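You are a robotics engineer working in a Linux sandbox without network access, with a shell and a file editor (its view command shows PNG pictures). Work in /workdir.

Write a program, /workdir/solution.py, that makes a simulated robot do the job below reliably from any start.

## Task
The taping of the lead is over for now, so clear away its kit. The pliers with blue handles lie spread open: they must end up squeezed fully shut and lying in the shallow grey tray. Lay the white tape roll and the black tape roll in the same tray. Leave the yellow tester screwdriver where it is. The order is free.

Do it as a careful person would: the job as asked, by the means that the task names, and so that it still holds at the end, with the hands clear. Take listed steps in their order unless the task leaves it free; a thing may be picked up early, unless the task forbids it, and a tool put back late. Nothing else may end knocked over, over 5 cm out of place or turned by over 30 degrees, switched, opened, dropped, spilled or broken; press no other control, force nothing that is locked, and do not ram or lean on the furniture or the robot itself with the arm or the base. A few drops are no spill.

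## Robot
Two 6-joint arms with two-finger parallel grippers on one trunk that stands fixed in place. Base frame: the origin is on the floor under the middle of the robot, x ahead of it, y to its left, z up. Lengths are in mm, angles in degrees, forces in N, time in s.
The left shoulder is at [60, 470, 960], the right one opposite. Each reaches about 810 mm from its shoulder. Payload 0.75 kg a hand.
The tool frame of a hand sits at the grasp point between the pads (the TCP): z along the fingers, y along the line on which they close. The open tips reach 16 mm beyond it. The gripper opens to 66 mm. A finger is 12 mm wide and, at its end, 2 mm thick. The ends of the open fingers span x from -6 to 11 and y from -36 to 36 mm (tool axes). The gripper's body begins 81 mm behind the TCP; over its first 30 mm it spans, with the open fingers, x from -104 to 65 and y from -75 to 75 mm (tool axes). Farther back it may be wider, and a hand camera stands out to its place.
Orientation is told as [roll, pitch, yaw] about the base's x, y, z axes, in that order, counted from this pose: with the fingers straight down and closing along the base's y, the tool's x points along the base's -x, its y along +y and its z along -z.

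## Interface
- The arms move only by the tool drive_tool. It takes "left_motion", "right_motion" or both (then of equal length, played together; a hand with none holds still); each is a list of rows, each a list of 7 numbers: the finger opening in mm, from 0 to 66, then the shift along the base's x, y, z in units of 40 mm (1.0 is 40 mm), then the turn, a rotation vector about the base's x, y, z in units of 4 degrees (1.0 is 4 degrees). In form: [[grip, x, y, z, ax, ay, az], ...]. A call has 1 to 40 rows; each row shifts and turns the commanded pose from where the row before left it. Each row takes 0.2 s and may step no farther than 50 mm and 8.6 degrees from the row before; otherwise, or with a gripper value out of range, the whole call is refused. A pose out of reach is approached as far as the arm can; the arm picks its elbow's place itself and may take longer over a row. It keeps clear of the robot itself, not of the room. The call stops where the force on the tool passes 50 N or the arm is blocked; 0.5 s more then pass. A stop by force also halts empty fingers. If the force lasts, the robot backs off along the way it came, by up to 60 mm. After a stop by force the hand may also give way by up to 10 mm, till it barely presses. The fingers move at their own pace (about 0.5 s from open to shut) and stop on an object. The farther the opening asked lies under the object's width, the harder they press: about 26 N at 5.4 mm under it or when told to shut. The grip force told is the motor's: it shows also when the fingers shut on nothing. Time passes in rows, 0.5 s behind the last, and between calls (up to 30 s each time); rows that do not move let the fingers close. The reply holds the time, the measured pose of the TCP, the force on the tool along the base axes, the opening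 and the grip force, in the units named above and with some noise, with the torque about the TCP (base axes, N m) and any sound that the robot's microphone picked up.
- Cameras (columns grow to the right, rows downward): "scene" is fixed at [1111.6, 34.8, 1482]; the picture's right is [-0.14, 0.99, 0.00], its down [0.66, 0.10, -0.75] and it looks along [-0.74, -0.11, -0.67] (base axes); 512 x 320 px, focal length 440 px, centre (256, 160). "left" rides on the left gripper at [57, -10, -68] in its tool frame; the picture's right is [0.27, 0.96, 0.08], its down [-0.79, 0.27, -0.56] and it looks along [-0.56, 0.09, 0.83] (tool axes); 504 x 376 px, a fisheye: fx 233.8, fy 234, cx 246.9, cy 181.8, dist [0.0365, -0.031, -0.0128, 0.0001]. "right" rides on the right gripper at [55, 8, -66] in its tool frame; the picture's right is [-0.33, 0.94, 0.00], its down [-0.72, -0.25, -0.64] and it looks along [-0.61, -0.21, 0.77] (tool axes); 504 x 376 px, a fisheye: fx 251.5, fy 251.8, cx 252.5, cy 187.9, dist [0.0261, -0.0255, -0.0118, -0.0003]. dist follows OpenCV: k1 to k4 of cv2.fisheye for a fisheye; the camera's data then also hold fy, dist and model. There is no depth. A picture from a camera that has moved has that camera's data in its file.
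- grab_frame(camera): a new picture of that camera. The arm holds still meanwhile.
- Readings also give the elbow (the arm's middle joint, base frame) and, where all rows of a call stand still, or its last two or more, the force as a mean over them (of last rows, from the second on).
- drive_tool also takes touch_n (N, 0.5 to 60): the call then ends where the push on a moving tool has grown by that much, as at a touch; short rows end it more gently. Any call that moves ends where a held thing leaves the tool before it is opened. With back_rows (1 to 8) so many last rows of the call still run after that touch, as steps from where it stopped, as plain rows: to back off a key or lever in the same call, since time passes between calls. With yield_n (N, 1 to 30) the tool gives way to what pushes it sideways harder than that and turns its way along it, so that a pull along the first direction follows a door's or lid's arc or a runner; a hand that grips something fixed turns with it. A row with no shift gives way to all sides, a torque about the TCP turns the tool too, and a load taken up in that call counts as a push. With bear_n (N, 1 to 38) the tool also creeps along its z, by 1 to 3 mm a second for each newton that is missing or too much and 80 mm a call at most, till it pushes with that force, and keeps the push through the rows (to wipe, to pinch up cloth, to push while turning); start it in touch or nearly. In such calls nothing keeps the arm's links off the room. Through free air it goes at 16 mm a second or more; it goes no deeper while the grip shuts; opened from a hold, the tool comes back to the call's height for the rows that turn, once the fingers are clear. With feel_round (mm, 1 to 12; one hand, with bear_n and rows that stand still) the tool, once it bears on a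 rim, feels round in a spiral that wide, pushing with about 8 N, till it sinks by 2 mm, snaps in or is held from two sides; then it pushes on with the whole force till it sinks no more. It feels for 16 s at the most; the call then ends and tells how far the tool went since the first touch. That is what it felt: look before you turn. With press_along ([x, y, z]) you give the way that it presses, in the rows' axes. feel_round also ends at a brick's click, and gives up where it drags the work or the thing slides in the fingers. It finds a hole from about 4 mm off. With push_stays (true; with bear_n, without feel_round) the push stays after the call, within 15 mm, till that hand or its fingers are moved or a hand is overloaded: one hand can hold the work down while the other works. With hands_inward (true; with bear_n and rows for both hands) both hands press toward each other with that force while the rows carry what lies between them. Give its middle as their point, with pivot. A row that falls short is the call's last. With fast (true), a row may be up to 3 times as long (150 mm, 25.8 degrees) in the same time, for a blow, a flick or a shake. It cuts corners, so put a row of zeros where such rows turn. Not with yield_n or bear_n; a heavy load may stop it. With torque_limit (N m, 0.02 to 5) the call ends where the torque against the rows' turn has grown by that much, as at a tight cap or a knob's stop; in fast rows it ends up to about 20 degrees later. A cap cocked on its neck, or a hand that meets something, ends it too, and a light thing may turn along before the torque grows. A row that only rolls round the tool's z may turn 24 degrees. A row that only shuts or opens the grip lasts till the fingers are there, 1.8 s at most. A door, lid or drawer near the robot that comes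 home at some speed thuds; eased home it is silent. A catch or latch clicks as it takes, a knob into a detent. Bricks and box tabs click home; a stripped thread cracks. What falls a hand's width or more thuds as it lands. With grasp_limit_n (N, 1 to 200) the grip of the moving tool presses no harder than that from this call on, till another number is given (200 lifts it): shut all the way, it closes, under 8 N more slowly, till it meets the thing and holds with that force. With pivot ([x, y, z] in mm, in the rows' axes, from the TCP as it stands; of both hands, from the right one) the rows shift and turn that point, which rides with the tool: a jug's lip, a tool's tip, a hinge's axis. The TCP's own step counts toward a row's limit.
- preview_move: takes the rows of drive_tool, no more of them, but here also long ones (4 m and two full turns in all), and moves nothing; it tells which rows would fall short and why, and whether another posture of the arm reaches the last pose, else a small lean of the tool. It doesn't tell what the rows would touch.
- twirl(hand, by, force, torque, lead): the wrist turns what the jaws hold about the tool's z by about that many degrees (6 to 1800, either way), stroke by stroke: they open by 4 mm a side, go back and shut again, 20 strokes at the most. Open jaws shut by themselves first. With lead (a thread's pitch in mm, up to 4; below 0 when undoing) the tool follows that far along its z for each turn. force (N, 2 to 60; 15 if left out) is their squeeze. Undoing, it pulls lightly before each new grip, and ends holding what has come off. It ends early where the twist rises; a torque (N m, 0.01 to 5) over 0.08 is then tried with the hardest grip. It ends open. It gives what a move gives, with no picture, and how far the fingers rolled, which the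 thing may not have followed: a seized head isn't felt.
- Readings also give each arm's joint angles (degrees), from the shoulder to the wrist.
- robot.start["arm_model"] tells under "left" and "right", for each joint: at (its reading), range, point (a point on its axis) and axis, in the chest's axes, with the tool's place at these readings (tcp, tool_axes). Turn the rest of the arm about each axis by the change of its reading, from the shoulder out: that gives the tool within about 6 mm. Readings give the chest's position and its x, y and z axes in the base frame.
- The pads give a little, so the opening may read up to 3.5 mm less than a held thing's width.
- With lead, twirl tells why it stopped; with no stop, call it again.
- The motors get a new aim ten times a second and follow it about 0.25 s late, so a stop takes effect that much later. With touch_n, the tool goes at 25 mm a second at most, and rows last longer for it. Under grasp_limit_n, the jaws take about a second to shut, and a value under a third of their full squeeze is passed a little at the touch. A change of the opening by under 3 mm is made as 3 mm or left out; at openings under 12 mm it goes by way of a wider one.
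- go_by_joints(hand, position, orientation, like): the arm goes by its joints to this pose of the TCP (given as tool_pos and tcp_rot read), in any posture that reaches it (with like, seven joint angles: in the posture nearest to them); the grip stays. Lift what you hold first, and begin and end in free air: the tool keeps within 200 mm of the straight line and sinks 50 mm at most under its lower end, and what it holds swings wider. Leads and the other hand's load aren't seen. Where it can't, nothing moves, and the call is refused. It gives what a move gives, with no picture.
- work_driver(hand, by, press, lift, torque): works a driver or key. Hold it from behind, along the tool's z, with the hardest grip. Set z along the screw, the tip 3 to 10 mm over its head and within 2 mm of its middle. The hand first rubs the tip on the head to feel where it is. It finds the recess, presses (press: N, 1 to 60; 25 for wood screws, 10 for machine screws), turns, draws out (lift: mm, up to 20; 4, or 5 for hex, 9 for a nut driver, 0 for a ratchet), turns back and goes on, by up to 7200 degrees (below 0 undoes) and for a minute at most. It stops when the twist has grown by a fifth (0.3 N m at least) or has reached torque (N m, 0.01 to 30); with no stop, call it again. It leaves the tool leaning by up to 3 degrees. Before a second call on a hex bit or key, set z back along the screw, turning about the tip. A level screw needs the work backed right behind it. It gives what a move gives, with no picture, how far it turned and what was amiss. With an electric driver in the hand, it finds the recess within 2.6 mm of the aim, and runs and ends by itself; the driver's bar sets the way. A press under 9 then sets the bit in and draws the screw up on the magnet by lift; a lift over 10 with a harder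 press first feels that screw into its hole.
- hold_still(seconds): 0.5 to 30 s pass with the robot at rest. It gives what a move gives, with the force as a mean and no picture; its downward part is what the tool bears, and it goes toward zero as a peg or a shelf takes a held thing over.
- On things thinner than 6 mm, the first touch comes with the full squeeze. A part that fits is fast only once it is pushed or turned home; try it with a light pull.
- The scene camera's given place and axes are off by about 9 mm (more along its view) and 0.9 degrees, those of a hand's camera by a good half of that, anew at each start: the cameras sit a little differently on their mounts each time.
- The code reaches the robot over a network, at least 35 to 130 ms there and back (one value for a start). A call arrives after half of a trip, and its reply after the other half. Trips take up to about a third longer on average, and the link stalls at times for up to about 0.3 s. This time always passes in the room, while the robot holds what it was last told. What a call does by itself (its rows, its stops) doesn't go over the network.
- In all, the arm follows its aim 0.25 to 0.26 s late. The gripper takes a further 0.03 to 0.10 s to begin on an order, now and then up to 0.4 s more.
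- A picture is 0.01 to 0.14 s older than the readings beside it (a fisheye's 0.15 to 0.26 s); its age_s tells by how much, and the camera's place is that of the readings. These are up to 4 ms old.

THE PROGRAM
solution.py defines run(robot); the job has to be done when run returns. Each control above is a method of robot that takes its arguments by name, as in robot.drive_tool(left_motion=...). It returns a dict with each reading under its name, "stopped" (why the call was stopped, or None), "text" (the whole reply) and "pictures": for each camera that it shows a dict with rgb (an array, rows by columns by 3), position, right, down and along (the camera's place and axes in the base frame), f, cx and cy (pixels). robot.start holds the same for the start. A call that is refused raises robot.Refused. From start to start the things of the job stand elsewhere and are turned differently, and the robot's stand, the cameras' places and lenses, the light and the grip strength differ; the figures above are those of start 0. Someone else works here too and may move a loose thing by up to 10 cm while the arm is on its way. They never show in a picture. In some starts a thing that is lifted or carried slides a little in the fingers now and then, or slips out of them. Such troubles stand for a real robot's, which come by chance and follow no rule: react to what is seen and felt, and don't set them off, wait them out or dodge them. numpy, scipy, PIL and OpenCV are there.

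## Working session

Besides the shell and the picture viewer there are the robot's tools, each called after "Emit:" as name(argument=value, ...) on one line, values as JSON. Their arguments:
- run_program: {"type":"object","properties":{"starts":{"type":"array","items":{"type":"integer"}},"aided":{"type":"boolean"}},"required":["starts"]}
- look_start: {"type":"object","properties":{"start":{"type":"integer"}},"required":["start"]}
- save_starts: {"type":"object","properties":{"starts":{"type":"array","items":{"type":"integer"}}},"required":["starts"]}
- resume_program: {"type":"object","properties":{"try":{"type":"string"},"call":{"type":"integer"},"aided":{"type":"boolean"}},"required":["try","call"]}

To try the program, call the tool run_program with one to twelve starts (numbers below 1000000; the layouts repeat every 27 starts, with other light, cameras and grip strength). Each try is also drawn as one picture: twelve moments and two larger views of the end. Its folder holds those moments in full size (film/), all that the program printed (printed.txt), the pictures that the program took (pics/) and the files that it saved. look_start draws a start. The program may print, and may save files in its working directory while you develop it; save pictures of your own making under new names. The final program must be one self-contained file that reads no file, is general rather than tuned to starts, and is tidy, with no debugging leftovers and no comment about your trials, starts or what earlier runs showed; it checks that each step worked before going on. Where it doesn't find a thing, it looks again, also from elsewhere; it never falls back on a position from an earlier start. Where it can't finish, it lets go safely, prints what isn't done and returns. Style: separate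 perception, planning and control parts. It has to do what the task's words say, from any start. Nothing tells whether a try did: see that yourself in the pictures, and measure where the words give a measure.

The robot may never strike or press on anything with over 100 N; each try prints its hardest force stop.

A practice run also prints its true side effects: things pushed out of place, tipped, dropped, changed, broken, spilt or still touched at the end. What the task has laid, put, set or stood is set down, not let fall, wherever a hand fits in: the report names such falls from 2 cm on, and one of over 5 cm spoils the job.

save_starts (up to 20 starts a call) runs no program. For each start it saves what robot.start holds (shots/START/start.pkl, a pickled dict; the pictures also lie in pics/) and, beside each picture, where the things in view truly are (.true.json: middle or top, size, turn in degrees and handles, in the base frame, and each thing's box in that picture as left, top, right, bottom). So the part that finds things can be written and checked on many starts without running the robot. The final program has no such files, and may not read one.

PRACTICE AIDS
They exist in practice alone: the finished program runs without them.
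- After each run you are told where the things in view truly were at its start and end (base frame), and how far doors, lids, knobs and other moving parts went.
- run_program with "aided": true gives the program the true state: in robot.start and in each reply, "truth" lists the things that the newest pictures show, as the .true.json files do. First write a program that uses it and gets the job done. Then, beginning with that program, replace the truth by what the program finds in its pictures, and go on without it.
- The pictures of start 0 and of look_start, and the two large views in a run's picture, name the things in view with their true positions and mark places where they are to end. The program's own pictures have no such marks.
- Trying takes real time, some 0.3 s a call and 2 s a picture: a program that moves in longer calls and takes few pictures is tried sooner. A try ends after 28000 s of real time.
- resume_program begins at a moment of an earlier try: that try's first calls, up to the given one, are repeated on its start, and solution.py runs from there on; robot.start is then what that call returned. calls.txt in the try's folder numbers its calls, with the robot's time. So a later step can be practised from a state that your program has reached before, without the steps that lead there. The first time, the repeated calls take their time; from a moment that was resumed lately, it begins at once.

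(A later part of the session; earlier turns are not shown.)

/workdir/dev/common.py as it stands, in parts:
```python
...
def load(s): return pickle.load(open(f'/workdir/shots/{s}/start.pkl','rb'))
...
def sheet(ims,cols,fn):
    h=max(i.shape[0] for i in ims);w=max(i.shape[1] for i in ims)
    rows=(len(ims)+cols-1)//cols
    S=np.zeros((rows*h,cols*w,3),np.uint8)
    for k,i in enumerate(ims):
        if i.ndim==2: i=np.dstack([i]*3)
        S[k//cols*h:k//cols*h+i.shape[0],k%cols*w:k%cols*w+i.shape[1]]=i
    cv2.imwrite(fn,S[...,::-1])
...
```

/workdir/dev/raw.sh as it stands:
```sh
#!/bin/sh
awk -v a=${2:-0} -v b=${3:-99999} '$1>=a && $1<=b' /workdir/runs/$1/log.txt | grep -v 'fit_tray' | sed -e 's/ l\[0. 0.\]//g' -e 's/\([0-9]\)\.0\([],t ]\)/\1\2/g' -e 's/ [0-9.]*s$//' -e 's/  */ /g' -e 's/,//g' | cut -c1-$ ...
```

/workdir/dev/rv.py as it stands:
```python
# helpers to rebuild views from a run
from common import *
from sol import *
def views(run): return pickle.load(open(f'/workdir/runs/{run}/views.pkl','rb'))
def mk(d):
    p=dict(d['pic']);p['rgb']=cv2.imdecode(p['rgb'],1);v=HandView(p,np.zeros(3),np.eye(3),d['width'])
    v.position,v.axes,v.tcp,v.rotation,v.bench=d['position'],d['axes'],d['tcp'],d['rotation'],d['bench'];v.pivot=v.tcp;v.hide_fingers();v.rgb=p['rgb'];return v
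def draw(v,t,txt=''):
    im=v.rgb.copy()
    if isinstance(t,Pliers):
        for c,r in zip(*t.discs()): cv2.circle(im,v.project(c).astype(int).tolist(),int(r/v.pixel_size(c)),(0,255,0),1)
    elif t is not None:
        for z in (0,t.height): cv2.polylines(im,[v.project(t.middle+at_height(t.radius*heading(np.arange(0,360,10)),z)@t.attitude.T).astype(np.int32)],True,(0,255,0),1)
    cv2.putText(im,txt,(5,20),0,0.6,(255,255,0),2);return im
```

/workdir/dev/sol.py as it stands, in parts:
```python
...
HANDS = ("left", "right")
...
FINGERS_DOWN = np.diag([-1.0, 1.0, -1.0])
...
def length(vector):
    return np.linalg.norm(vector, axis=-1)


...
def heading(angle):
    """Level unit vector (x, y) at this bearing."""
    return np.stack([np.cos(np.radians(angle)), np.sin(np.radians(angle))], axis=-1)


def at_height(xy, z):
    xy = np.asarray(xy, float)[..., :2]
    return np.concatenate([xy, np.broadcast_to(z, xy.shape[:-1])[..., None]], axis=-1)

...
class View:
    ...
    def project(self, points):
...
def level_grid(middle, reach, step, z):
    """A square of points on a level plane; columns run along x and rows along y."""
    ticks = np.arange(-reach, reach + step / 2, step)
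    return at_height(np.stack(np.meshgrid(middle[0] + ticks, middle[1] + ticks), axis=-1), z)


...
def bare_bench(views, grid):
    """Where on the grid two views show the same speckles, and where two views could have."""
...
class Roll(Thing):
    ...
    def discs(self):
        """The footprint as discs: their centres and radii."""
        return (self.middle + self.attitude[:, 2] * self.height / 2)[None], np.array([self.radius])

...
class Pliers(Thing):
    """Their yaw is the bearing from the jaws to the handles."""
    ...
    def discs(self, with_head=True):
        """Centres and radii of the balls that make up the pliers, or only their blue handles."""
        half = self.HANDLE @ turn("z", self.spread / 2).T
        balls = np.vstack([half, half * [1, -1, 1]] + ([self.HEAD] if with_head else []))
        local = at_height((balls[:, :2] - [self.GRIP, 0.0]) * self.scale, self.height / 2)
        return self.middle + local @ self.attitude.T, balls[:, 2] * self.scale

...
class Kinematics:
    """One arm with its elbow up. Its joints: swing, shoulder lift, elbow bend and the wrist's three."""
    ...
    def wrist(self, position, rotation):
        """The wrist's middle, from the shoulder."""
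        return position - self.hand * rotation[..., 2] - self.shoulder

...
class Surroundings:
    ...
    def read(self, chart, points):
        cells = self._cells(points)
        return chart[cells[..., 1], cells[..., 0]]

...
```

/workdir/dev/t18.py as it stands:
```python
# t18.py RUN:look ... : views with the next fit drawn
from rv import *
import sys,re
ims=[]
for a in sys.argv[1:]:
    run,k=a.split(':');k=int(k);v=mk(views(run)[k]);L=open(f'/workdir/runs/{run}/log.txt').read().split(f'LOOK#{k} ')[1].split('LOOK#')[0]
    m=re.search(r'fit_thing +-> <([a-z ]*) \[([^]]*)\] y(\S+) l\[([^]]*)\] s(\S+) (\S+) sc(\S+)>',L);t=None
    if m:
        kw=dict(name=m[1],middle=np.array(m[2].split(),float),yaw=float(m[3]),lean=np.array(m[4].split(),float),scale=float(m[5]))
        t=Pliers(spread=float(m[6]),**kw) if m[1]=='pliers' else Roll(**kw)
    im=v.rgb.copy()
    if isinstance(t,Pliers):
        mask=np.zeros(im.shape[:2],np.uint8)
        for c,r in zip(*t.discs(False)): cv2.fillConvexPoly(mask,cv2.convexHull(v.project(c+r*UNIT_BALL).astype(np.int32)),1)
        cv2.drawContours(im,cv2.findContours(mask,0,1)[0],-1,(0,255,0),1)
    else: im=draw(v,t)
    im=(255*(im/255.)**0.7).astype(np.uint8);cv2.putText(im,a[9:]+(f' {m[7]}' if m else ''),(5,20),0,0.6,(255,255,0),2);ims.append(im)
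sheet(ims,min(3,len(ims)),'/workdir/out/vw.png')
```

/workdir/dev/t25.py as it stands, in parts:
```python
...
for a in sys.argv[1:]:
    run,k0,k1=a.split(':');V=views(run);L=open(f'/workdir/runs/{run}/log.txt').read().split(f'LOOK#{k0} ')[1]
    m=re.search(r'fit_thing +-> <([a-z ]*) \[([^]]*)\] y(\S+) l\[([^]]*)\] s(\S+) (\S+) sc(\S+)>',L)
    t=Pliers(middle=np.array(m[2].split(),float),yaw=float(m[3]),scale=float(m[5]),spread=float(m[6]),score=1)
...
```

Emit:
run_program(starts=[69,96,47,74,50,35,43,23], aided=true)

```text
start 69: the program ran to its end; ended at 267 s after 209 calls; force stops 0; side effects: none; picture: runs/019_start69/film.png
truly, at the start (base frame, mm): pliers handle middle [651.0, 379.0, 767.0], turned to 25.0 degrees (shut 0.0, open 32.0); combination pliers middle [696.0, 361.0, 768.0], turned 63.0 degrees; bench tray top [551.0, 563.0, 763.0], turned -57.0 degrees; insulating tape roll middle [399.0, 647.0, 769.0], turned 137.0 degrees; insulating tape roll middle [491.0, 815.0, 769.0], turned 152.0 degrees; bench tray middle [551.0, 563.0, 771.0], turned -57.0 degrees
truly, at the end (base frame, mm): pliers handle middle [562.0, 560.0, 770.0], turned to -0.0 degrees (shut 0.0, open 32.0); combination pliers middle [577.0, 541.0, 771.0], turned 57.0 degrees; bench tray top [552.0, 560.0, 763.0], turned -56.0 degrees; insulating tape roll middle [525.0, 605.0, 772.0], turned 21.0 degrees; insulating tape roll middle [480.0, 553.0, 772.0], turned 130.0 degrees; bench tray middle [552.0, 560.0, 771.0], turned -56.0 degrees
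truly, parts that move: pliers handle turns from 0 (shut) to 32 (open) degrees: 25 at the start, -0 to 25 on the way, -0 at the end; top parts chest drawer slides from 0 (shut) to 474 (open) mm: 0 at the start, 0 to 0 on the way, 0 at the end; socket one switch turns from -22 (shut) to 22 (open) degrees: -22 at the start, -22 to -22 on the way, -22 at the end; second parts chest drawer slides from 0 (shut) to 474 (open) mm: 0 at the start, 0 to 0 on the way, 0 at the end; socket two switch turns from -22 (shut) to 22 (open) degrees: -22 at the start, -22 to -22 on the way, -22 at the end; bulb holder switch turns from -22 (shut) to 22 (open) degrees: -22 at the start, -22 to -22 on the way, -22 at the end; top tool chest drawer slides from 0 (shut) to 474 (open) mm: 0 at the start, 0 to 0 on the way, 0 at the end
The shut pliers and both rolls lie in the tray.
t 267.3 looks 37

start 96: the program ran to its end; ended at 372 s after 274 calls; force stops 0; side effects: none; picture: runs/019_start96/film.png
truly, at the start (base frame, mm): pliers handle middle [651.0, 379.0, 767.0], turned to 25.0 degrees (shut 0.0, open 32.0); combination pliers middle [696.0, 361.0, 768.0], turned 63.0 degrees; bench tray top [551.0, 563.0, 763.0], turned -57.0 degrees; insulating tape roll middle [399.0, 647.0, 769.0], turned 137.0 degrees; insulating tape roll middle [491.0, 815.0, 769.0], turned 152.0 degrees; bench tray middle [551.0, 563.0, 771.0], turned -57.0 degrees
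truly, at the end (base frame, mm): pliers handle middle [868.0, 287.0, 767.0], turned to 0.4 degrees (shut 0.0, open 32.0); combination pliers middle [844.0, 282.0, 768.0], turned -60.0 degrees; bench tray top [549.0, 562.0, 763.0], turned -57.0 degrees; insulating tape roll middle [522.0, 577.0, 772.0], turned 66.0 degrees; insulating tape roll middle [551.0, 626.0, 772.0], turned -141.0 degrees; bench tray middle [549.0, 562.0, 771.0], turned -57.0 degrees
truly, parts that move: pliers handle turns from 0 (shut) to 32 (open) degrees: 25 at the start, 0.4 to 25 on the way, 0.4 at the end; top parts chest drawer slides from 0 (shut) to 474 (open) mm: 0 at the start, 0 to 0 on the way, 0 at the end; socket one switch turns from -22 (shut) to 22 (open) degrees: -22 at the start, -22 to -22 on the way, -22 at the end; second parts chest drawer slides from 0 (shut) to 474 (open) mm: 0 at the start, 0 to 0 on the way, 0 at the end; socket two switch turns from -22 (shut) to 22 (open) degrees: -22 at the start, -22 to -22 on the way, -22 at the end; bulb holder switch turns from -22 (shut) to 22 (open) degrees: -22 at the start, -22 to -22 on the way, -22 at the end; top tool chest drawer slides from 0 (shut) to 474 (open) mm: 0 at the start, 0 to 0 on the way, 0 at the end; third parts chest drawer slides from 0 (shut) to 474 (open) mm: 0 at the start, 0 to 0 on the way, 0 at the end
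pliers: no longer where it was seen
pliers: no longer where it was seen
pliers: no longer where it was seen
pliers: no longer where it was seen
pliers: no arm can bring it to the tray
pliers: no arm can bring it to the tray
pliers: no arm can bring it to the tray
Not done: pliers
t 371.7 looks 59

start 47: the program ran to its end; ended at 337 s after 219 calls; force stops 0; side effects: none; picture: runs/019_start47/film.png
truly, at the start (base frame, mm): pliers handle middle [509.0, -286.0, 721.0], turned to 25.0 degrees (shut 0.0, open 32.0); combination pliers middle [510.0, -331.0, 721.0], turned -2.0 degrees; bench tray top [413.0, -157.0, 717.0], turned -100.0 degrees; insulating tape roll middle [276.0, 8.0, 722.0], turned 61.0 degrees; insulating tape roll middle [450.0, 166.0, 722.0], turned -4.0 degrees; bench tray middle [413.0, -157.0, 725.0], turned -100.0 degrees; light bulb middle [591.0, 56.0, 740.0], turned -126.0 degrees; hand lamp holder middle [634.0, 18.0, 733.0], turned -126.0 degrees; socket two switch middle [540.0, 322.0, 777.0], turned to -22.0 degrees (shut -22.0, open 22.0)
truly, at the end (base frame, mm): pliers handle middle [410.0, -147.0, 724.0], turned to 0.0 degrees (shut 0.0, open 32.0); combination pliers middle [411.0, -169.0, 724.0], turned 23.0 degrees; bench tray top [414.0, -157.0, 717.0], turned -100.0 degrees; insulating tape roll middle [453.0, -212.0, 725.0], turned 171.0 degrees; insulating tape roll middle [370.0, -102.0, 725.0], turned -158.0 degrees
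truly, parts that move: pliers handle turns from 0 (shut) to 32 (open) degrees: 25 at the start, -0 to 25 on the way, 0 at the end; socket two switch turns from -22 (shut) to 22 (open) degrees: -22 at the start, -22 to -22 on the way, -22 at the end; battery tester slider slides from 0 (shut) to 12 (open) mm: 0 at the start, 0 to 0 on the way, 0 at the end; main breaker turns from -32 (shut) to 32 (open) degrees: 32 at the start, 32 to 32 on the way, 32 at the end; bulb holder switch turns from -22 (shut) to 22 (open) degrees: -22 at the start, -22 to -22 on the way, -22 at the end; socket one switch turns from -22 (shut) to 22 (open) degrees: -22 at the start, -22 to -22 on the way, -22 at the end
The shut pliers and both rolls lie in the tray.
t 337.2 looks 42

start 74: the program ran to its end; ended at 278 s after 212 calls; force stops 0; side effects: none; picture: runs/019_start74/film.png
truly, at the start (base frame, mm): pliers handle middle [509.0, -286.0, 721.0], turned to 25.0 degrees (shut 0.0, open 32.0); combination pliers middle [510.0, -331.0, 721.0], turned -2.0 degrees; bench tray top [413.0, -157.0, 717.0], turned -100.0 degrees; insulating tape roll middle [276.0, 8.0, 722.0], turned 61.0 degrees; insulating tape roll middle [450.0, 166.0, 722.0], turned -4.0 degrees; bench tray middle [413.0, -157.0, 725.0], turned -100.0 degrees; light bulb middle [591.0, 56.0, 740.0], turned -126.0 degrees; socket one switch middle [537.0, 241.0, 777.0], turned to -22.0 degrees (shut -22.0, open 22.0); hand lamp holder middle [634.0, 18.0, 733.0], turned -126.0 degrees
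truly, at the end (base frame, mm): pliers handle middle [413.0, -142.0, 724.0], turned to 0.6 degrees (shut 0.0, open 32.0); combination pliers middle [415.0, -164.0, 724.0], turned 24.0 degrees; bench tray top [415.0, -152.0, 717.0], turned -101.0 degrees; insulating tape roll middle [450.0, -207.0, 725.0], turned 180.0 degrees; insulating tape roll middle [378.0, -103.0, 725.0], turned -123.0 degrees; socket one switch middle [537.0, 241.0, 777.0], turned to -22.0 degrees (shut -22.0, open 22.0)
truly, parts that move: pliers handle turns from 0 (shut) to 32 (open) degrees: 25 at the start, -0 to 25 on the way, 0.6 at the end; socket one switch turns from -22 (shut) to 22 (open) degrees: -22 at the start, -22 to -22 on the way, -22 at the end; battery tester slider slides from 0 (shut) to 12 (open) mm: -0 at the start, -0 to -0 on the way, -0 at the end; bulb holder switch turns from -22 (shut) to 22 (open) degrees: -22 at the start, -22 to -22 on the way, -22 at the end; main breaker turns from -32 (shut) to 32 (open) degrees: 32 at the start, 32 to 32 on the way, 32 at the end; socket two switch turns from -22 (shut) to 22 (open) degrees: -22 at the start, -22 to -22 on the way, -22 at the end
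The shut pliers and both rolls lie in the tray.
t 277.9 looks 37

start 50: the program ran to its end; ended at 356 s after 259 calls; force stops 0; side effects: none; picture: runs/019_start50/film.png
truly, at the start (base frame, mm): pliers handle middle [355.0, -293.0, 774.0], turned to 25.0 degrees (shut 0.0, open 32.0); combination pliers middle [310.0, -314.0, 774.0], turned -70.0 degrees; bench tray top [536.0, -34.0, 769.0], turned 82.0 degrees; insulating tape roll middle [325.0, 106.0, 775.0], turned -66.0 degrees; insulating tape roll middle [408.0, 268.0, 775.0], turned -135.0 degrees; bench tray middle [536.0, -34.0, 778.0], turned 82.0 degrees; light bulb middle [702.0, 162.0, 795.0], turned -129.0 degrees; hand lamp holder middle [748.0, 118.0, 787.0], turned -129.0 degrees
truly, at the end (base frame, mm): pliers handle middle [515.0, -25.0, 777.0], turned to 0.0 degrees (shut 0.0, open 32.0); combination pliers middle [519.0, -49.0, 777.0], turned 31.0 degrees; bench tray top [535.0, -34.0, 769.0], turned 82.0 degrees; insulating tape roll middle [472.0, 20.0, 778.0], turned 61.0 degrees; insulating tape roll middle [562.0, -98.0, 778.0], turned 173.0 degrees; battery tester slider middle [459.0, 662.0, 793.0], slid to -0.0 (shut 0.0, open 13.0); battery tester middle [488.0, 695.0, 779.0], turned -95.0 degrees; socket one switch middle [652.0, 369.0, 835.0], turned to -22.0 degrees (shut -22.0, open 22.0)
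truly, parts that move: pliers handle turns from 0 (shut) to 32 (open) degrees: 25 at the start, -0 to 25.5 on the way, 0 at the end; battery tester slider slides from 0 (shut) to 13 (open) mm: -0 at the start, -0 to -0 on the way, -0 at the end; socket one switch turns from -22 (shut) to 22 (open) degrees: -22 at the start, -22 to -22 on the way, -22 at the end; socket two switch turns from -22 (shut) to 22 (open) degrees: -22 at the start, -22 to -22 on the way, -22 at the end; bulb holder switch turns from -22 (shut) to 22 (open) degrees: -22 at the start, -22 to -22 on the way, -22 at the end; top parts chest drawer slides from 0 (shut) to 485 (open) mm: 0 at the start, 0 to 0 on the way, 0 at the end; second parts chest drawer slides from 0 (shut) to 485 (open) mm: 0 at the start, 0 to 0 on the way, 0 at the end
The shut pliers and both rolls lie in the tray.
t 356.3 looks 49

start 35: the program ran to its end; ended at 237 s after 179 calls; force stops 3, the hardest at 50 N; side effects: none; picture: runs/019_start35/film.png
truly, at the start (base frame, mm): pliers handle middle [680.0, 465.0, 770.0], turned to 25.0 degrees (shut 0.0, open 32.0); combination pliers middle [719.0, 434.0, 770.0], turned 47.0 degrees; bench tray top [528.0, 637.0, 765.0], turned -52.0 degrees; insulating tape roll middle [411.0, 755.0, 771.0], turned -29.0 degrees; insulating tape roll middle [400.0, 844.0, 771.0], turned -15.0 degrees; bench tray middle [528.0, 637.0, 774.0], turned -52.0 degrees
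truly, at the end (base frame, mm): pliers handle middle [532.0, 641.0, 773.0], turned to 0.0 degrees (shut 0.0, open 32.0); combination pliers middle [551.0, 626.0, 773.0], turned 73.0 degrees; bench tray top [529.0, 637.0, 765.0], turned -52.0 degrees; insulating tape roll middle [482.0, 672.0, 775.0], turned -125.0 degrees; insulating tape roll middle [455.0, 611.0, 775.0], turned -45.0 degrees; bench tray middle [529.0, 637.0, 774.0], turned -52.0 degrees
truly, parts that move: pliers handle turns from 0 (shut) to 32 (open) degrees: 25 at the start, -0 to 25 on the way, 0 at the end; top parts chest drawer slides from 0 (shut) to 485 (open) mm: 0 at the start, 0 to 0 on the way, 0 at the end; socket one switch turns from -22 (shut) to 22 (open) degrees: -22 at the start, -22 to -22 on the way, -22 at the end; second parts chest drawer slides from 0 (shut) to 485 (open) mm: 0 at the start, 0 to 0 on the way, 0 at the end; third parts chest drawer slides from 0 (shut) to 485 (open) mm: 0 at the start, 0 to 0 on the way, 0 at the end; socket two switch turns from -22 (shut) to 22 (open) degrees: -22 at the start, -22 to -22 on the way, -22 at the end; bulb holder switch turns from -22 (shut) to 22 (open) degrees: -22 at the start, -22 to -22 on the way, -22 at the end
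left arm: stopped in row 3 (left hand): the force on the tool passed its limit at 50 N (the readings are from after the stop); the commanded pose is now the measured one
left arm: stopped in row 3 (left hand): the force on the tool passed its limit at 50 N (the readings are from after the stop); the commanded pose is now the measured one
left arm: stopped in row 4 (left hand): the force on the tool passed its limit at 50 N (the readings are from after the stop); the commanded pose is now the measured one
The shut pliers and both rolls lie in the tray.
t 236.5 looks 33

start 43: the program ran to its end; ended at 261 s after 179 calls; force stops 0; side effects: none; picture: runs/019_start43/film.png
truly, at the start (base frame, mm): pliers handle middle [339.0, -298.0, 704.0], turned to 25.0 degrees (shut 0.0, open 32.0); combination pliers middle [296.0, -311.0, 704.0], turned -78.0 degrees; bench tray top [378.0, 77.0, 700.0], turned -107.0 degrees; insulating tape roll middle [353.0, 252.0, 705.0], turned -136.0 degrees; insulating tape roll middle [387.0, 324.0, 705.0], turned -86.0 degrees; bench tray middle [378.0, 77.0, 708.0], turned -107.0 degrees; light bulb middle [609.0, 187.0, 723.0], turned -130.0 degrees; hand lamp holder middle [650.0, 146.0, 716.0], turned -130.0 degrees
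truly, at the end (base frame, mm): pliers handle middle [380.0, 90.0, 707.0], turned to 0.0 degrees (shut 0.0, open 32.0); combination pliers middle [379.0, 68.0, 707.0], turned 17.0 degrees; bench tray top [378.0, 77.0, 700.0], turned -107.0 degrees; insulating tape roll middle [413.0, 14.0, 708.0], turned 17.0 degrees; insulating tape roll middle [339.0, 127.0, 708.0], turned -143.0 degrees; socket one switch middle [568.0, 376.0, 759.0], turned to -22.0 degrees (shut -22.0, open 22.0)
truly, parts that move: pliers handle turns from 0 (shut) to 32 (open) degrees: 25 at the start, -0 to 25 on the way, 0 at the end; socket one switch turns from -22 (shut) to 22 (open) degrees: -22 at the start, -22 to -22 on the way, -22 at the end; socket two switch turns from -22 (shut) to 22 (open) degrees: -22 at the start, -22 to -22 on the way, -22 at the end; bulb holder switch turns from -22 (shut) to 22 (open) degrees: -22 at the start, -22 to -22 on the way, -22 at the end; battery tester slider slides from 0 (shut) to 12 (open) mm: 0 at the start, 0 to 0 on the way, 0 at the end; main breaker turns from -32 (shut) to 32 (open) degrees: 32 at the start, 32 to 32 on the way, 32 at the end
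The shut pliers and both rolls lie in the tray.
t 260.9 looks 35

start 23: the program ran to its end; ended at 290 s after 186 calls; force stops 0; side effects: none; picture: runs/019_start23/film.png
truly, at the start (base frame, mm): pliers handle middle [355.0, -293.0, 774.0], turned to 25.0 degrees (shut 0.0, open 32.0); combination pliers middle [310.0, -314.0, 774.0], turned -70.0 degrees; bench tray top [536.0, -34.0, 769.0], turned 82.0 degrees; insulating tape roll middle [325.0, 106.0, 775.0], turned -66.0 degrees; insulating tape roll middle [408.0, 268.0, 775.0], turned -135.0 degrees; bench tray middle [536.0, -34.0, 778.0], turned 82.0 degrees; light bulb middle [702.0, 162.0, 795.0], turned -129.0 degrees
truly, at the end (base frame, mm): pliers handle middle [532.0, -72.0, 777.0], turned to 0.0 degrees (shut 0.0, open 32.0); combination pliers middle [535.0, -48.0, 777.0], turned -168.0 degrees; bench tray top [534.0, -36.0, 769.0], turned 82.0 degrees; insulating tape roll middle [466.0, 12.0, 778.0], turned 81.0 degrees; insulating tape roll middle [550.0, 11.0, 778.0], turned 128.0 degrees
truly, parts that move: pliers handle turns from 0 (shut) to 32 (open) degrees: 25 at the start, -0 to 25 on the way, 0 at the end; battery tester slider slides from 0 (shut) to 13 (open) mm: 0 at the start, 0 to 0 on the way, 0 at the end; bulb holder switch turns from -22 (shut) to 22 (open) degrees: -22 at the start, -22 to -22 on the way, -22 at the end; socket one switch turns from -22 (shut) to 22 (open) degrees: -22 at the start, -22 to -22 on the way, -22 at the end; socket two switch turns from -22 (shut) to 22 (open) degrees: -22 at the start, -22 to -22 on the way, -22 at the end
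The shut pliers and both rolls lie in the tray.
t 290.4 looks 36
```

```bash
cd /workdir/dev && python sm.py '019_*'
```

```text
019_start23 [23s Pr c11.8 p20] L0.5 L2.6 [134s Wl c5.1 p-15] L0.4 L-3.3 [215s Bl c6.4 p-25] L0.3 L7.9
019_start35 [25s Pl c11.1 p-35] L1.0 !60:stopped in row 3 (left hand): the force on the too !62:stopped in row 3 (left hand): the force on the too !64:stopped in row 4 (left hand): the force on the too L2.1 [107s Wl c0.2 p0] L0.2 L0.8 [176s Bl c0.0 p0] L-0.1 L-0.3
019_start43 [42s Pr c9.1 p-15 heel5] L1.5 tilt-p7#13 L6.6 [123s Wl c0.9 p5] L0.3 L0.5 [202s Bl c0.1 p0] L-0.6 L-0.0
019_start47 [24s Pr c0.6 p0 slide t-0] L0.4 L7.8 [61s Pr c0.4 p0] L0.4 L2.2 [124s Wr c0.7 p10] L2.2 L0.1 [252s Bl c14.0 p25] L-1.3 L6.0
019_start50 [23s Pr c5.3 p-10] L10.5 L-1.3 L6.5 [107s Wl c11.7 p-15] L1.1 L0.5 [212s Bl c11.6 p0 relay] L0.3 L1.4 [281s Br c3.1 p-20] L-2.2 L0.1
019_start69 [24s Pl c27.6 p-20 slide t-40] L1.9 L6.4 [67s Pl c6.6 p-30] L1.5 L8.4 [141s Wl c0.2 p0] L-0.1 L0.4 [208s Bl c0.0 p0] L-0.7 L0.3 TRAY+3#35
019_start74 [23s Pr c0.6 p0 slide t-10] L0.0 L7.9 [59s Pr c0.5 p0] L0.1 L-0.3 TRAY+4#14 [120s Wr c0.4 p5] L-0.6 L-0.3 [204s Bl c4.8 p-30] L0.2 L-7.7 TRAY+3#35
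019_start96 [24s Pl c28.2 p-15 slide t-40] L10.1 L12.2 **54s#7 no longer where it was seen** [62s Pl c38.8 p-25 slide t-40] L8.1 L10.6 **95s#15 no longer where it was seen** [104s Pl c44.4 p-30 slide t-40] L8.7 **127s#22 no longer where it was seen** [136s Pl c37.4 p-35 slide t-40] **145s#26 no longer where it was seen** [155s Pl c15.3 p-25 slide t-40] L6.0 L7.3 **200s#32 no arm can bring it to the t** **208s#34 no arm can bring it to the t** **216s#36 no arm can bring it to the t** [229s Wl c0.2 p5] L0.7 L-0.5 [292s Bl c0.0 p0] L-0.0 L0.6
```

```bash
cd /workdir/dev && export OMP_NUM_THREADS=1; W=130 ./raw.sh 019_start96 23 56 | grep -v follow; python t18.py 019_start96:3 019_start96:5 019_start96:6 019_start96:7 019_start96:14 019_start96:15; grep LOOK ../runs/019_start96/log.txt | sed 's/bench.*pliers/ /;s/ W.*//' | head -34 | tail -26
```

```text
 23.7 . l 7 [624.1 395.3 925.5] [0.4 -9.4 -12] [-23.1 2.5 -2.2] 65.9 
 23.7 LOOK#3 left [624.1 395.3 925.5] bench 758.2~4.1 [-0.5 -0.2 4.2] 0.5s now25 pliers[696 361 768]y63t0 W[399 647 769]y137t0 B[4
 23.7 fit_thing -> <pliers [674.1 354. 758.2] y75.7 s1.060 24.9 sc0.97>
 23.7 locate pliers -> left
 23.7 grip_cost left -> inf
 23.7 grip_cost right -> inf
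 23.7 grip_cost left -> 2
 23.7 plan_slide left -> <plan 28.2 left <hold [-50.8 -0. 17.4] [-40. 0. -15.]> py76 <pliers [669.9 353.6 758.2] y330.7 s1.060 0 s
 23.7 choose_transfer left pliers -> <plan 28.2 left <hold [-50.8 -0. 17.4] [-40. 0. -15.]> py76 <pliers [669.9 353.6 758.2] y330.
 27.9 . l 12 [648.8 303.2 924] [0.9 -15.4 31.6] [-29 11.9 -4] 58.1 
 29.9 . l 7 [655.9 299.7 857] [0.4 -15.5 31.7] [6.1 -2.3 5.5] 58.1 
 29.9 LOOK#4 left [655.9 299.7 857. ] bench 759.2~2.7 [-0.5 -0.7 4.4] 0.3s now25 pliers[696 361 768]y63t0 W[399 647 769]y137t0 B[4
 29.9 fit_thing -> <pliers [674.7 357.1 759.2] y76.2 s1.024 27 sc0.96>
 32.2 . l 6 [652.9 302.5 801.2] [1.4 -14.1 31.5] [-7.4 0.8 3.2] 58.1 
 33.4 . l 3 [659 303.5 809.6] [0.3 -15.2 31.8] [-0.2 -0.5 -6.8] 58.1 
 34.4 . l 2 [654.5 303.7 803.8] [1.1 -14.6 31.6] [11.7 -3 1.8] 58.1 
 35.4 . l 2 [656.1 301.6 809.2] [0.8 -14.4 31.6] [4.3 -2.1 3.3] 58.1 
 35.4 LOOK#5 left [656.1 301.6 809.2] bench 759.5~1.9 [-0.1 -0.6 4.4] 0.4s now25 pliers[696 361 768]y63t0 W[399 647 769]y137t0 B[4
 35.4 fit_thing -> <pliers [676. 357.1 759.5] y76 s1.004 27 sc0.89>
 36.8 . l 1 [657.4 301.9 807.6] [0.6 -14.5 31.6] [-29.1 9.6 2.4] 58.1 
 37.6 . l 1 [658.1 302.3 803.8] [0.5 -14.6 31.5] [-19 5.7 3.6] 58.1 
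 38.4 . l 1 [659.1 302.6 798.1] [0.6 -14.5 31.6] [-30.6 9.6 2.2] 58.1 
 39.2 . l 1 [661 303.8 797.5] [0.3 -14.7 31.7] [-11 3.1 4.4] 58.1 
 40.1 . l 1 [661.3 304.5 793.1] [0.3 -14.7 31.7] [-23.4 7.2 3.2] 58.1 
 40.9 . l 1 [661.5 305.5 788.3] [0.5 -14.6 31.6] [-27.7 9.4 2.3] 58.1 
 41.7 . l 1 [661.8 305.2 787.5] [0.6 -14.5 31.6] [-20.9 6.4 5.4] 58.1 
 42.5 . l 1 [663.2 305.5 786.8] [0.4 -14.7 31.5] [-26.6 7.9 7.8] 58.1 
 43.3 . l 1 [664.6 305.5 786.8] [0.3 -15 31.6] [-27.4 8.4 9.3] 58.1 
 44.1 . l 1 [665.4 305.8 787.1] [0.2 -15.2 31.5] [-7.8 2.3 1.9] 58.1 
 44.1 lower left [663.7 307.8 777. ] -> 10.1
 44.1 LOOK#6 left [665.4 305.8 787.1] bench 759.8~1.5 [-0.5 -0.7 4.7] 0.4s now25 pliers[700 362 768]y65t1 W[399 647 769]y137t0 B[4
 44.1 fit_thing -> <pliers [681.9 362.7 759.8] y77.8 s0.972 27 sc0.85>
 46 . l 4 [664.8 308.5 806.7] [0.8 -14.8 32.9] [8.8 -3 -7.5] 58.1 
 47 . l 1 [667.4 308.8 807.7] [0 -15.3 33.1] [-15.1 5 1.7] 58.1 
 47.8 . l 1 [667.4 309.2 804.8] [0.6 -15 33] [-31.8 10.5 1.5] 58.1 
 48.6 . l 1 [667.9 309.2 799.1] [0.7 -14.9 32.9] [-12.6 4.1 3.5] 58.1 
 49.4 . l 1 [668.2 309.5 793.8] [0.7 -14.9 32.9] [-18.4 6.2 3] 58.1 
 50.2 . l 1 [670.1 310.6 791.8] [0.4 -15.2 33] [6.4 -4.3 4.1] 58.1 
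 51 . l 1 [670.6 310.9 787.9] [0.9 -14.9 32.7] [-29.4 8.1 5.6] 58.1 
 52 . l 1 [672.1 311 787.8] [0.6 -15.2 32.7] [5.8 -3.3 9.1] 58.1 
 52.8 . l 1 [674 311.7 787.6] [0.4 -15.5 32.7] [-27.9 8.2 9.7] 58.1 
 53.6 . l 1 [675.2 311.7 789.4] [0.3 -15.7 32.7] [-26.6 7.3 0.9] 58.1 
 53.6 lower left [671.2 313. 777.2] -> 12.2
 53.6 LOOK#7 left [675.2 311.7 789.4] bench 760.7~1.5 [-0.4 -0.7 4.9] 0.4s now24.8 pliers[705 365 768]y67t0 W[399 647 769]y137t0 B
 53.6 fit_thing -> <pliers [687.5 363.8 760.7] y80.5 s0.955 27 sc0.87>
 53.6 stow SETBACK no longer where it was seen
  59.7 LOOK#8 left [588.3 350.4 996.1]  [704.0, 365.0, 768.0]y66.0t0
  62.3 LOOK#9 left [622.7 404.3 927. ]  [704.0, 365.0, 768.0]y66.0t0
  68.2 LOOK#10 left [662.5 298.8 860.8]  [704.0, 365.0, 768.0]y66.0t0
  73.7 LOOK#11 left [660.6 300.2 808.3]  [704.0, 365.0, 768.0]y66.0t0
  75.1 LOOK#12 left [662.9 302.2 809.3]  [704.0, 365.0, 768.0]y66.0t0
  76.6 LOOK#13 left [661.4 300.2 808.5]  [704.0, 365.0, 768.0]y66.0t0
  85.2 LOOK#14 left [676.  309.8 785.9]  [709.0, 367.0, 768.0]y67.0t0
  94.8 LOOK#15 left [684.5 313.4 788.4]  [712.0, 370.0, 768.0]y69.0t1
 101.1 LOOK#16 left [599.9 356.3 993.3]  [712.0, 370.0, 768.0]y69.0t0
 103.6 LOOK#17 left [627.  404.2 928. ]  [712.0, 370.0, 768.0]y69.0t0
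 109.8 LOOK#18 left [665.1 298.5 855. ]  [712.0, 370.0, 768.0]y69.0t0
 115.0 LOOK#19 left [667.1 301.4 805.6]  [712.0, 370.0, 768.0]y69.0t0
 117.6 LOOK#20 left [669.5 301.9 808.9]  [712.0, 370.0, 768.0]y69.0t0
 119.2 LOOK#21 left [676.  311.1 806.3]  [712.0, 370.0, 768.0]y69.0t0
 126.9 LOOK#22 left [682.7 311.  785.9]  [713.0, 371.0, 768.0]y70.0t1
 133.2 LOOK#23 left [587.1 364.3 991. ]  [713.0, 371.0, 768.0]y70.0t0
 135.7 LOOK#24 left [625.1 405.5 926.7]  [713.0, 371.0, 768.0]y70.0t0
 142.0 LOOK#25 left [666.6 293.5 852.5]  [713.0, 371.0, 768.0]y70.0t0
 145.4 LOOK#26 left [664.4 298.6 800.2]  [713.0, 371.0, 768.0]y70.0t0
 152.7 LOOK#27 left [588.3 352.8 998.2]  [713.0, 371.0, 768.0]y70.0t0
 155.1 LOOK#28 left [627.1 403.1 942.2]  [713.0, 371.0, 768.0]y70.0t0
 161.4 LOOK#29 left [664.7 304.2 871.2]  [713.0, 371.0, 768.0]y70.0t0
 165.0 LOOK#30 left [673.7 308.6 805.7]  [713.0, 371.0, 768.0]y70.0t0
 196.6 LOOK#31 left [574.4 341.8 990.9]  [844.0, 282.0, 768.0]y-60.0t0
 199.6 LOOK#32 left [586.1 400.7 988.3]  [844.0, 282.0, 768.0]y-60.0t0
 205.6 LOOK#33 left [632.9 317.8 988.5]  [844.0, 282.0, 768.0]y-60.0t0
```

View /workdir/out/vw.png

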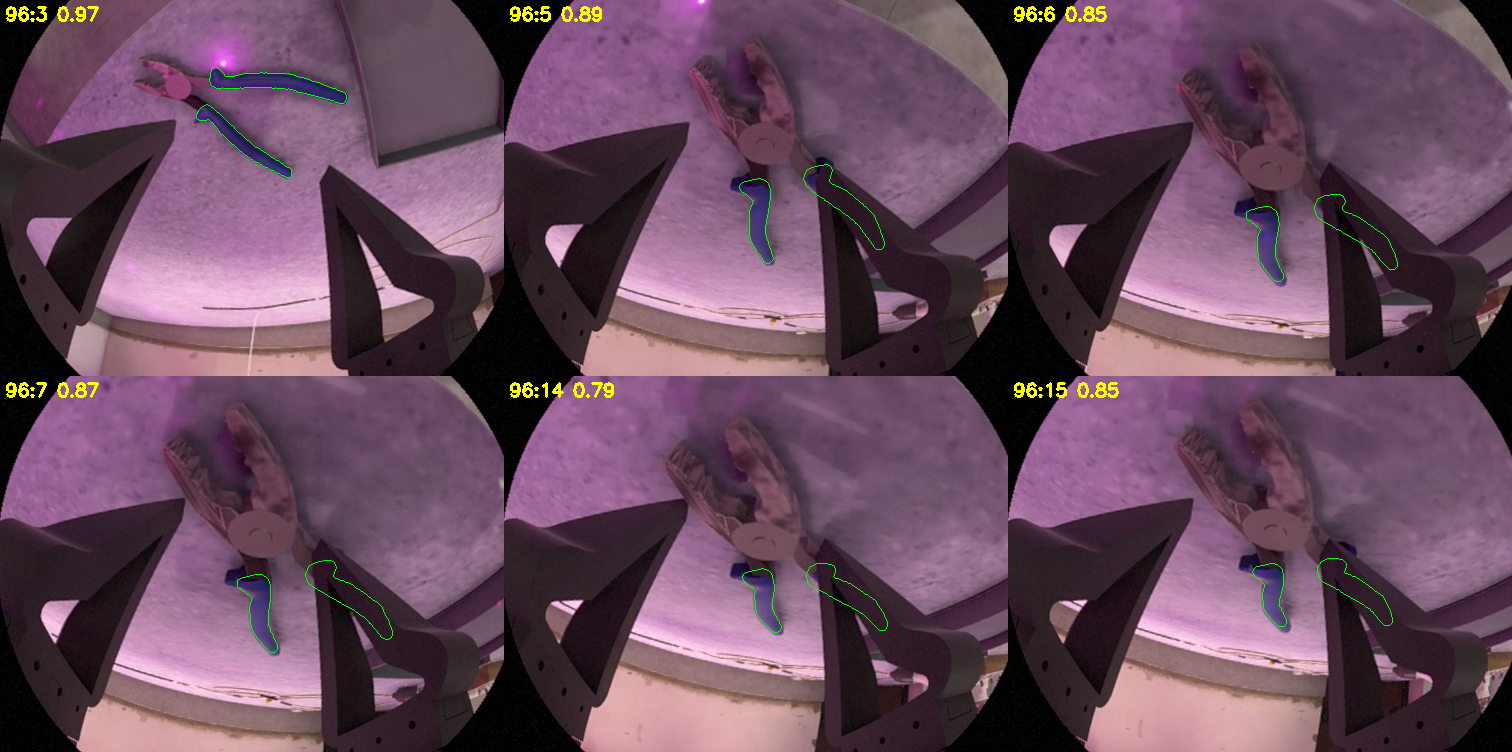

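```bash
cd /workdir/dev && W=150 ./raw.sh 019_start35 24 68 | grep -v "follow\|find_thing" | awk '$1<26 || $1>44'
```

```text
 25.4 . l 7 [629.1 471.3 930.8] [-1.7 -9.6 -1.1] [-23.4 -0.1 -2.7] 65.9 
 25.4 LOOK#3 left [629.1 471.3 930.8] bench 761.1~4.1 [ 1.8 -0. 0.7] 0.5s now25 pliers[719 434 770]y47t0 W[411 755 771]y-29t0 B[400 844 771]y-15t0 tra
 25.4 fit_thing -> <pliers [693. 435.3 761.1] y59.3 s1.072 25.1 sc0.98>
 25.4 locate pliers -> left
 25.4 grip_cost left -> 9.9
 25.4 grip_cost right -> inf
 25.4 grip_cost left -> 1.2
 25.4 plan_slide left -> <plan 9.3 left <hold [-52.3 0.1 17.7] [-10. -0. -20.]> py59 <pliers [667.1 464.4 761.1] y374.3 s1.072 0 sc1.10> slide>
 25.4 plan_transfer left -> <plan 11.1 left <hold [-1.4 0. 17.5] [ -0. 0. -35.]> py59 <pliers [535.4 619.5 764.1] y77.6 s1.072 0 sc1.10> to tray>
 25.4 plan_transfer right -> <plan inf right None py0 None to tray>
 25.4 choose_transfer left pliers -> <plan 11.1 left <hold [-1.4 0. 17.5] [ -0. 0. -35.]> py59 <pliers [535.4 619.5 764.1] y77.6 s1.072 0 sc1.10> to t
 44.5 . l 1 [687.1 428.5 789.4] [0.8 -32.8 58.3] [-28.5 6.6 4.7] 65.9 
 45.4 . l 1 [689.1 431.2 788] [0.5 -32.9 58.5] [-28.7 5.9 4.8] 65.9 
 46.2 . l 1 [690.4 434 784.9] [0.5 -32.9 58.5] [-28.3 6.4 4.5] 65.9 
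 47 . l 1 [691.2 434.4 782.2] [0.5 -32.9 58.5] [-30.1 5.7 6] 65.9 
 47.8 . l 1 [692.8 435.6 781.7] [0.5 -32.5 58.1] [-28.3 5.1 6.9] 65.9 
 48.6 . l 1 [693.6 437.1 779.2] [0.4 -32.4 58] [-28.7 5 6.5] 65.9 
 49.4 . l 1 [694.6 439 776.9] [0.3 -32.5 58] [-31.5 4.9 7.5] 65.9 
 50.2 . l 1 [695.1 439.1 776.8] [0.3 -32.5 58] [-29.9 4.2 9.8] 65.9 
 51 . l 1 [696.3 439.5 776.7] [0.2 -32.6 57.9] [-31.6 2.7 12.1] 65.9 
 51.8 . l 1 [696.2 439.3 776.4] [0.6 -32.8 57.1] [-2.5 -1.5 5.4] 65.8 
 51.8 lower left [693.3 439.4 775.4] -> 1
 53.2 . l 3 [696.1 440.1 776.2] [0.6 -33 57.3] [27.5 -8 5.4] 44.9 
 53.2 LOOK#6 left [696.1 440.1 776.2] bench 757.9~3.4 [ 1.8 -1.5 0.5] 0.4s now-0 pliers[710 438 770]y53t0 W[411 755 771]y-29t0 B[400 844 771]y-15t0 tr
 53.2 fit_thing -> <pliers [696.3 440.7 757.9] y48.5 s0.983 13.7 sc0.61>
 53.2 grip pliers -> <pliers [694.1 440.6 757.9] y58.9 s1.088 0 sc0.97>
 55.6 . l 6 [693.3 441.7 801.7] [2.2 -32.4 56.5] [10.2 -1.9 -11.4] 44 
 57 . l 4 [692.8 440.7 807.2] [1.1 -32.4 56.9] [38.9 -9.3 -10.4] 44 
 58.2 . l 3 [694.7 440.5 815.1] [0.8 -32.8 57.3] [-30.9 7.4 0.2] 44 
 58.2 LOOK#7 left [694.7 440.5 815.1] bench 758.2~1.4 [ 1.7 -1.5 0.4] 0.3s now-0 pliers[708 439 809]y54t1 W[411 755 771]y-29t0 B[400 844 771]y-15t0 tr
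 58.2 fit_thing -> <pliers [693.5 442.5 792. ] y54 l[ 1.7 -0.9] s1.088 4.2 sc0.65>
 58.2 renew_goal left -> <pliers [535.4 619.5 761.2] y77.6 s1.072 0 sc1.10>
 60.2 . l 13 [685 449.4 796.9] [3 -31.9 56.7] [-27.8 5.5 -0.8] 44 stopped in row 3 (left hand): the force on the tool passed its limit at 50 N (the re
 60.2 LOOK#8 left [685. 449.4 796.9] bench 758.2~1.8 [ 1.7 -1.5 0.4] 0.3s now-0 pliers[698 448 790]y55t2 W[411 755 771]y-29t0 B[400 844 771]y-15t0 tra
 60.2 fit_thing -> <pliers [684. 453.3 773.5] y55.2 l[1.9 1.1] s1.088 5 sc0.66>
 60.2 renew_goal left -> <pliers [535.4 619.5 761.2] y77.6 s1.072 0 sc1.10>
 62.1 . l 13 [680.6 455.8 787.4] [3.3 -31.4 57.3] [-22.9 5 -1.1] 44 stopped in row 3 (left hand): the force on the tool passed its limit at 50 N (the 
 62.1 LOOK#9 left [680.6 455.8 787.4] bench 758.2~2 [ 1.7 -1.5 0.4] 0.3s now-0 pliers[695 453 781]y55t2 W[411 755 771]y-29t0 B[400 844 771]y-15t0 tray
 62.1 fit_thing -> <pliers [684. 470.7 762.9] y49.2 l[2.1 1.3] s1.088 12.4 sc0.62>
 62.1 renew_goal left -> <pliers [535.4 619.5 761.2] y77.6 s1.072 0 sc1.10>
 64.2 . l 12 [679.1 464.4 788.1] [2.8 -31 58.3] [-26 5.5 -0.1] 44 stopped in row 4 (left hand): the force on the tool passed its limit at 50 N (the re
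 64.2 LOOK#10 left [679.1 464.4 788.1] bench 758.2~2.1 [ 1.7 -1.5 0.4] 0.3s now-0 pliers[692 463 781]y56t2 W[411 755 771]y-29t0 B[400 844 771]y-15t0 t
 64.2 fit_thing -> <pliers [677.9 467.8 764.6] y56.5 l[1.5 1.2] s1.088 4.9 sc0.66>
 64.2 renew_goal left -> <pliers [535.4 619.5 761.2] y77.6 s1.072 0 sc1.10>
 68 . l 12 [622.6 550 820.4] [-0.7 -32.8 68.3] [25.4 -1.9 -10] 44 
```

```bash
cd /workdir/dev && export OMP_NUM_THREADS=1; W=200 ./raw.sh 019_start96 155 196 | grep -v follow | awk '$1<166 || $1>172' | cut -c1-175; cat > t26.py <<'EOF'
# force reading against spare reach, in free air
from rv import *
import re,glob
R=[]
for d in glob.glob('/workdir/runs/01[0-9]_*'):
    s=int(d.split('start')[1])
    try: st=pickle.load(open(f'/workdir/shots/{s}/start.pkl','rb'));L=open(d+'/log.txt')
    except Exception: continue
    K={h[0]:Kinematics(st['arm_model'][h],np.array(st['chest position'])) for h in HANDS}
    for l in L:
        m=re.search(r'\. ([lr]) (\d+) (\[.*?\]) (\[.*?\]) (\[.*?\])',l)
        if not m or int(m[2])<2: continue
        p,a,f=(np.array(eval(m[i])) for i in(3,4,5));k=K[m[1]];r=Rotation.from_euler('xyz',a,degrees=True).as_matrix()@FINGERS_DOWN
        R.append((k.upper+k.fore-length(k.wrist(p,r)),length(f)))
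        if 'passed its limit' in l: print(d[14:],l.split()[0],np.round(R[-1]))
R=np.array(R);print(k.upper,k.fore,k.hand)
for lo,hi in zip([0,8,12,16,20,25,30,40,60],[8,12,16,20,25,30,40,60,999]):
    a=R[(R[:,0]>=lo)&(R[:,0]<hi),1];print(lo,len(a),len(a) and np.percentile(a,[50,90,100]).round())
EOF
python t26.py
```

```text
 155.1 . l 6 [627.1 403.1 942.2] [-0.2 -10.2 -10] [-24.9 2.4 -2.8] 65.9 
 155.1 LOOK#28 left [627.1 403.1 942.2] bench 770.6~4.2 [-0.1 0.4 3. ] 0.4s now23.3 pliers[713 371 768]y70t0 W[399 647 769]y137t0 B[491 815 769]y152t0 tray[551 563 771]y-57t0
 155.1 fit_thing -> <pliers [683.3 364. 770.6] y80.7 s1.005 22.9 sc0.98>
 155.1 locate pliers -> left
 155.1 grip_cost left -> inf
 155.1 grip_cost right -> inf
 155.1 grip_cost left -> 1.1
 155.1 plan_slide left -> <plan 15.3 left <hold [-49.8 1.3 17.8] [-40. 0. -25.]> py81 <pliers [657.1 357.2 770.6] y350.7 s1.005 0 sc1.10> slide>
 155.1 choose_transfer left pliers -> <plan 15.3 left <hold [-49.8 1.3 17.8] [-40. 0. -25.]> py81 <pliers [657.1 357.2 770.6] y350.7 s1.005 0 sc1.10> slide>
 159.4 . l 13 [662.5 305.8 941.9] [0.2 -25.8 37.4] [-29.5 12.4 -4.7] 58.1 
 161.4 . l 7 [664.7 304.2 871.2] [-0.4 -25.7 38] [6.1 -3.1 5.8] 58.1 
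 161.4 LOOK#29 left [664.7 304.2 871.2] bench 758.9~2.8 [-0.6 -1.1 3.6] 0.4s now23.3 pliers[713 371 768]y70t0 W[399 647 769]y137t0 B[491 815 769]y152t0 tray[551 563 771]y-57t0
 161.4 fit_thing -> <pliers [693.5 365.9 758.9] y81.3 s1.037 24.5 sc0.96>
 164 . l 7 [675.6 306.6 806.1] [0.6 -24.6 37.4] [-31.5 11.4 2.6] 58.1 
 165 . l 2 [673.7 308.6 805.7] [1.6 -24.5 37] [-6 2.4 2.1] 58.1 
 165 LOOK#30 left [673.7 308.6 805.7] bench 758.9~1.6 [-0.7 -1.3 3.8] 0.4s now23.3 pliers[713 371 768]y70t0 W[399 647 769]y137t0 B[491 815 769]y152t0 tray[551 563 771]y-57t0
 165 fit_thing -> <pliers [694.2 366.8 758.9] y81.5 s1.025 24.5 sc0.84>
 172.8 . l 1 [685.3 315.5 780.8] [1 -24.6 37.3] [-17.4 5.1 5.4] 58.1 
 173.7 . l 1 [685.5 315.7 780.7] [1 -24.7 37.3] [-27.5 7.8 7.9] 58.1 
 174.4 . l 1 [687.3 316.3 780.6] [0.6 -24.8 37.5] [-15.3 3.9 9] 58.1 
 175.2 . l 1 [686 317.2 782.6] [1.1 -24.6 37.6] [-30.9 10.9 3.9] 58.1 
 175.2 lower left [685.5 317.7 776.6] -> 6
 177.1 . l 3 [685 317.8 779.4] [1.2 -24.4 37.7] [12.3 -5.1 1.4] 0 
 184.7 . l 35 [606.7 367.1 782.1] [0 -23.3 -12.5] [19.5 -4.1 -7.5] 0 
 185.6 . l 1 [607 367.2 781.9] [-0.2 -23.5 -12.6] [0.1 -0.6 4.9] 0 
 186.4 . l 1 [607.7 368.7 779.1] [0.1 -23.9 -12.2] [4.4 -0.3 4.5] 0 
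 187.2 . l 1 [607.8 368.9 778.7] [0.1 -24 -12.2] [-5.9 1.7 11.1] 0 
 188 . l 1 [608.1 368.7 778.5] [0.1 -24.1 -12.2] [-3.4 1.8 15.2] 0 
 188.8 . l 1 [608 368.6 778.7] [0.1 -24 -12.1] [-9.5 1.3 2.8] 0 
 188.8 lower left [607.1 366.4 771.4] -> 7.3
 190.2 . l 3 [607.9 366.7 778.9] [-0.1 -24.1 -12.3] [-4.3 -0.1 0.2] 10.1 
 192.4 . l 8 [610 367.1 820.9] [-0.2 -24.1 -11.9] [-2.3 0.4 -9.7] 10.1 
 192.4 stow pliers -> None
 194.4 . l 7 [608.9 366.9 879.5] [-0.2 -24.1 -12] [-0.5 -0.6 -9.2] 10.1 
019_start35 60.2 [19. 28.]
019_start35 62.1 [21. 23.]
019_start35 64.2 [24. 27.]
013_start27 222.4 [11. 30.]
305.86564043710433 299.92884156079424 199.709063389722
0 70 [25. 32. 39.]
8 43 [23. 34. 47.]
12 57 [18. 34. 41.]
16 80 [14. 33. 36.]
20 122 [18. 32. 36.]
25 128 [10. 31. 38.]
30 454 [20. 30. 39.]
40 1145 [23. 28. 35.]
60 3707 [12. 21. 30.]
```

```bash
cd /workdir/dev && export OMP_NUM_THREADS=1; cat > t27.py <<'EOF'
# top view with the pliers and their pushed poses
from rv import *
import sys,re
ims=[]
for run in sys.argv[1:]:
    V=views(run);txt=open(f'/workdir/runs/{run}/log.txt').read();L=txt.split('LOOK#3 ')[1]
    m=re.search(r'fit_thing +-> <([a-z ]*) \[([^]]*)\] y(\S+) l\[([^]]*)\] s(\S+) (\S+) sc(\S+)>',L)
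    t=Pliers(middle=np.array(m[2].split(),float),yaw=float(m[3]),scale=float(m[5]),spread=float(m[6]),score=1)
    vs=[mk(d) for d in V[:4]];g=level_grid(t.middle,250,2,t.middle[2]);bare,_=bare_bench(vs,g)
    G=level_grid(t.middle,250,0.8,t.middle[2]);px=vs[2].project(G).astype(np.float32);im=cv2.remap(vs[2].rgb,px[...,0],px[...,1],1)
    b=cv2.resize(bare.astype(np.uint8),im.shape[:2]);cv2.drawContours(im,cv2.findContours(b,1,1)[0],-1,(255,255,0),1)
    for a,col in((-35,(0,255,0)),(-45,(255,0,0))):
        c=t.middle[:2]+60*t.scale*heading(t.yaw);u=replace(t,middle=at_height(c-60*t.scale*heading(t.yaw+a),0),yaw=t.yaw+a)
        for p,r in zip(*u.discs()): cv2.circle(im,((p[:2]-G[0,0,:2])/.8).astype(int).tolist(),int(r/.8),col,1)
    ims.append(im)
sheet(ims,2,'/workdir/out/vw.png')
EOF
python t27.py 019_start96 019_start35
```

```text
(no output)
```

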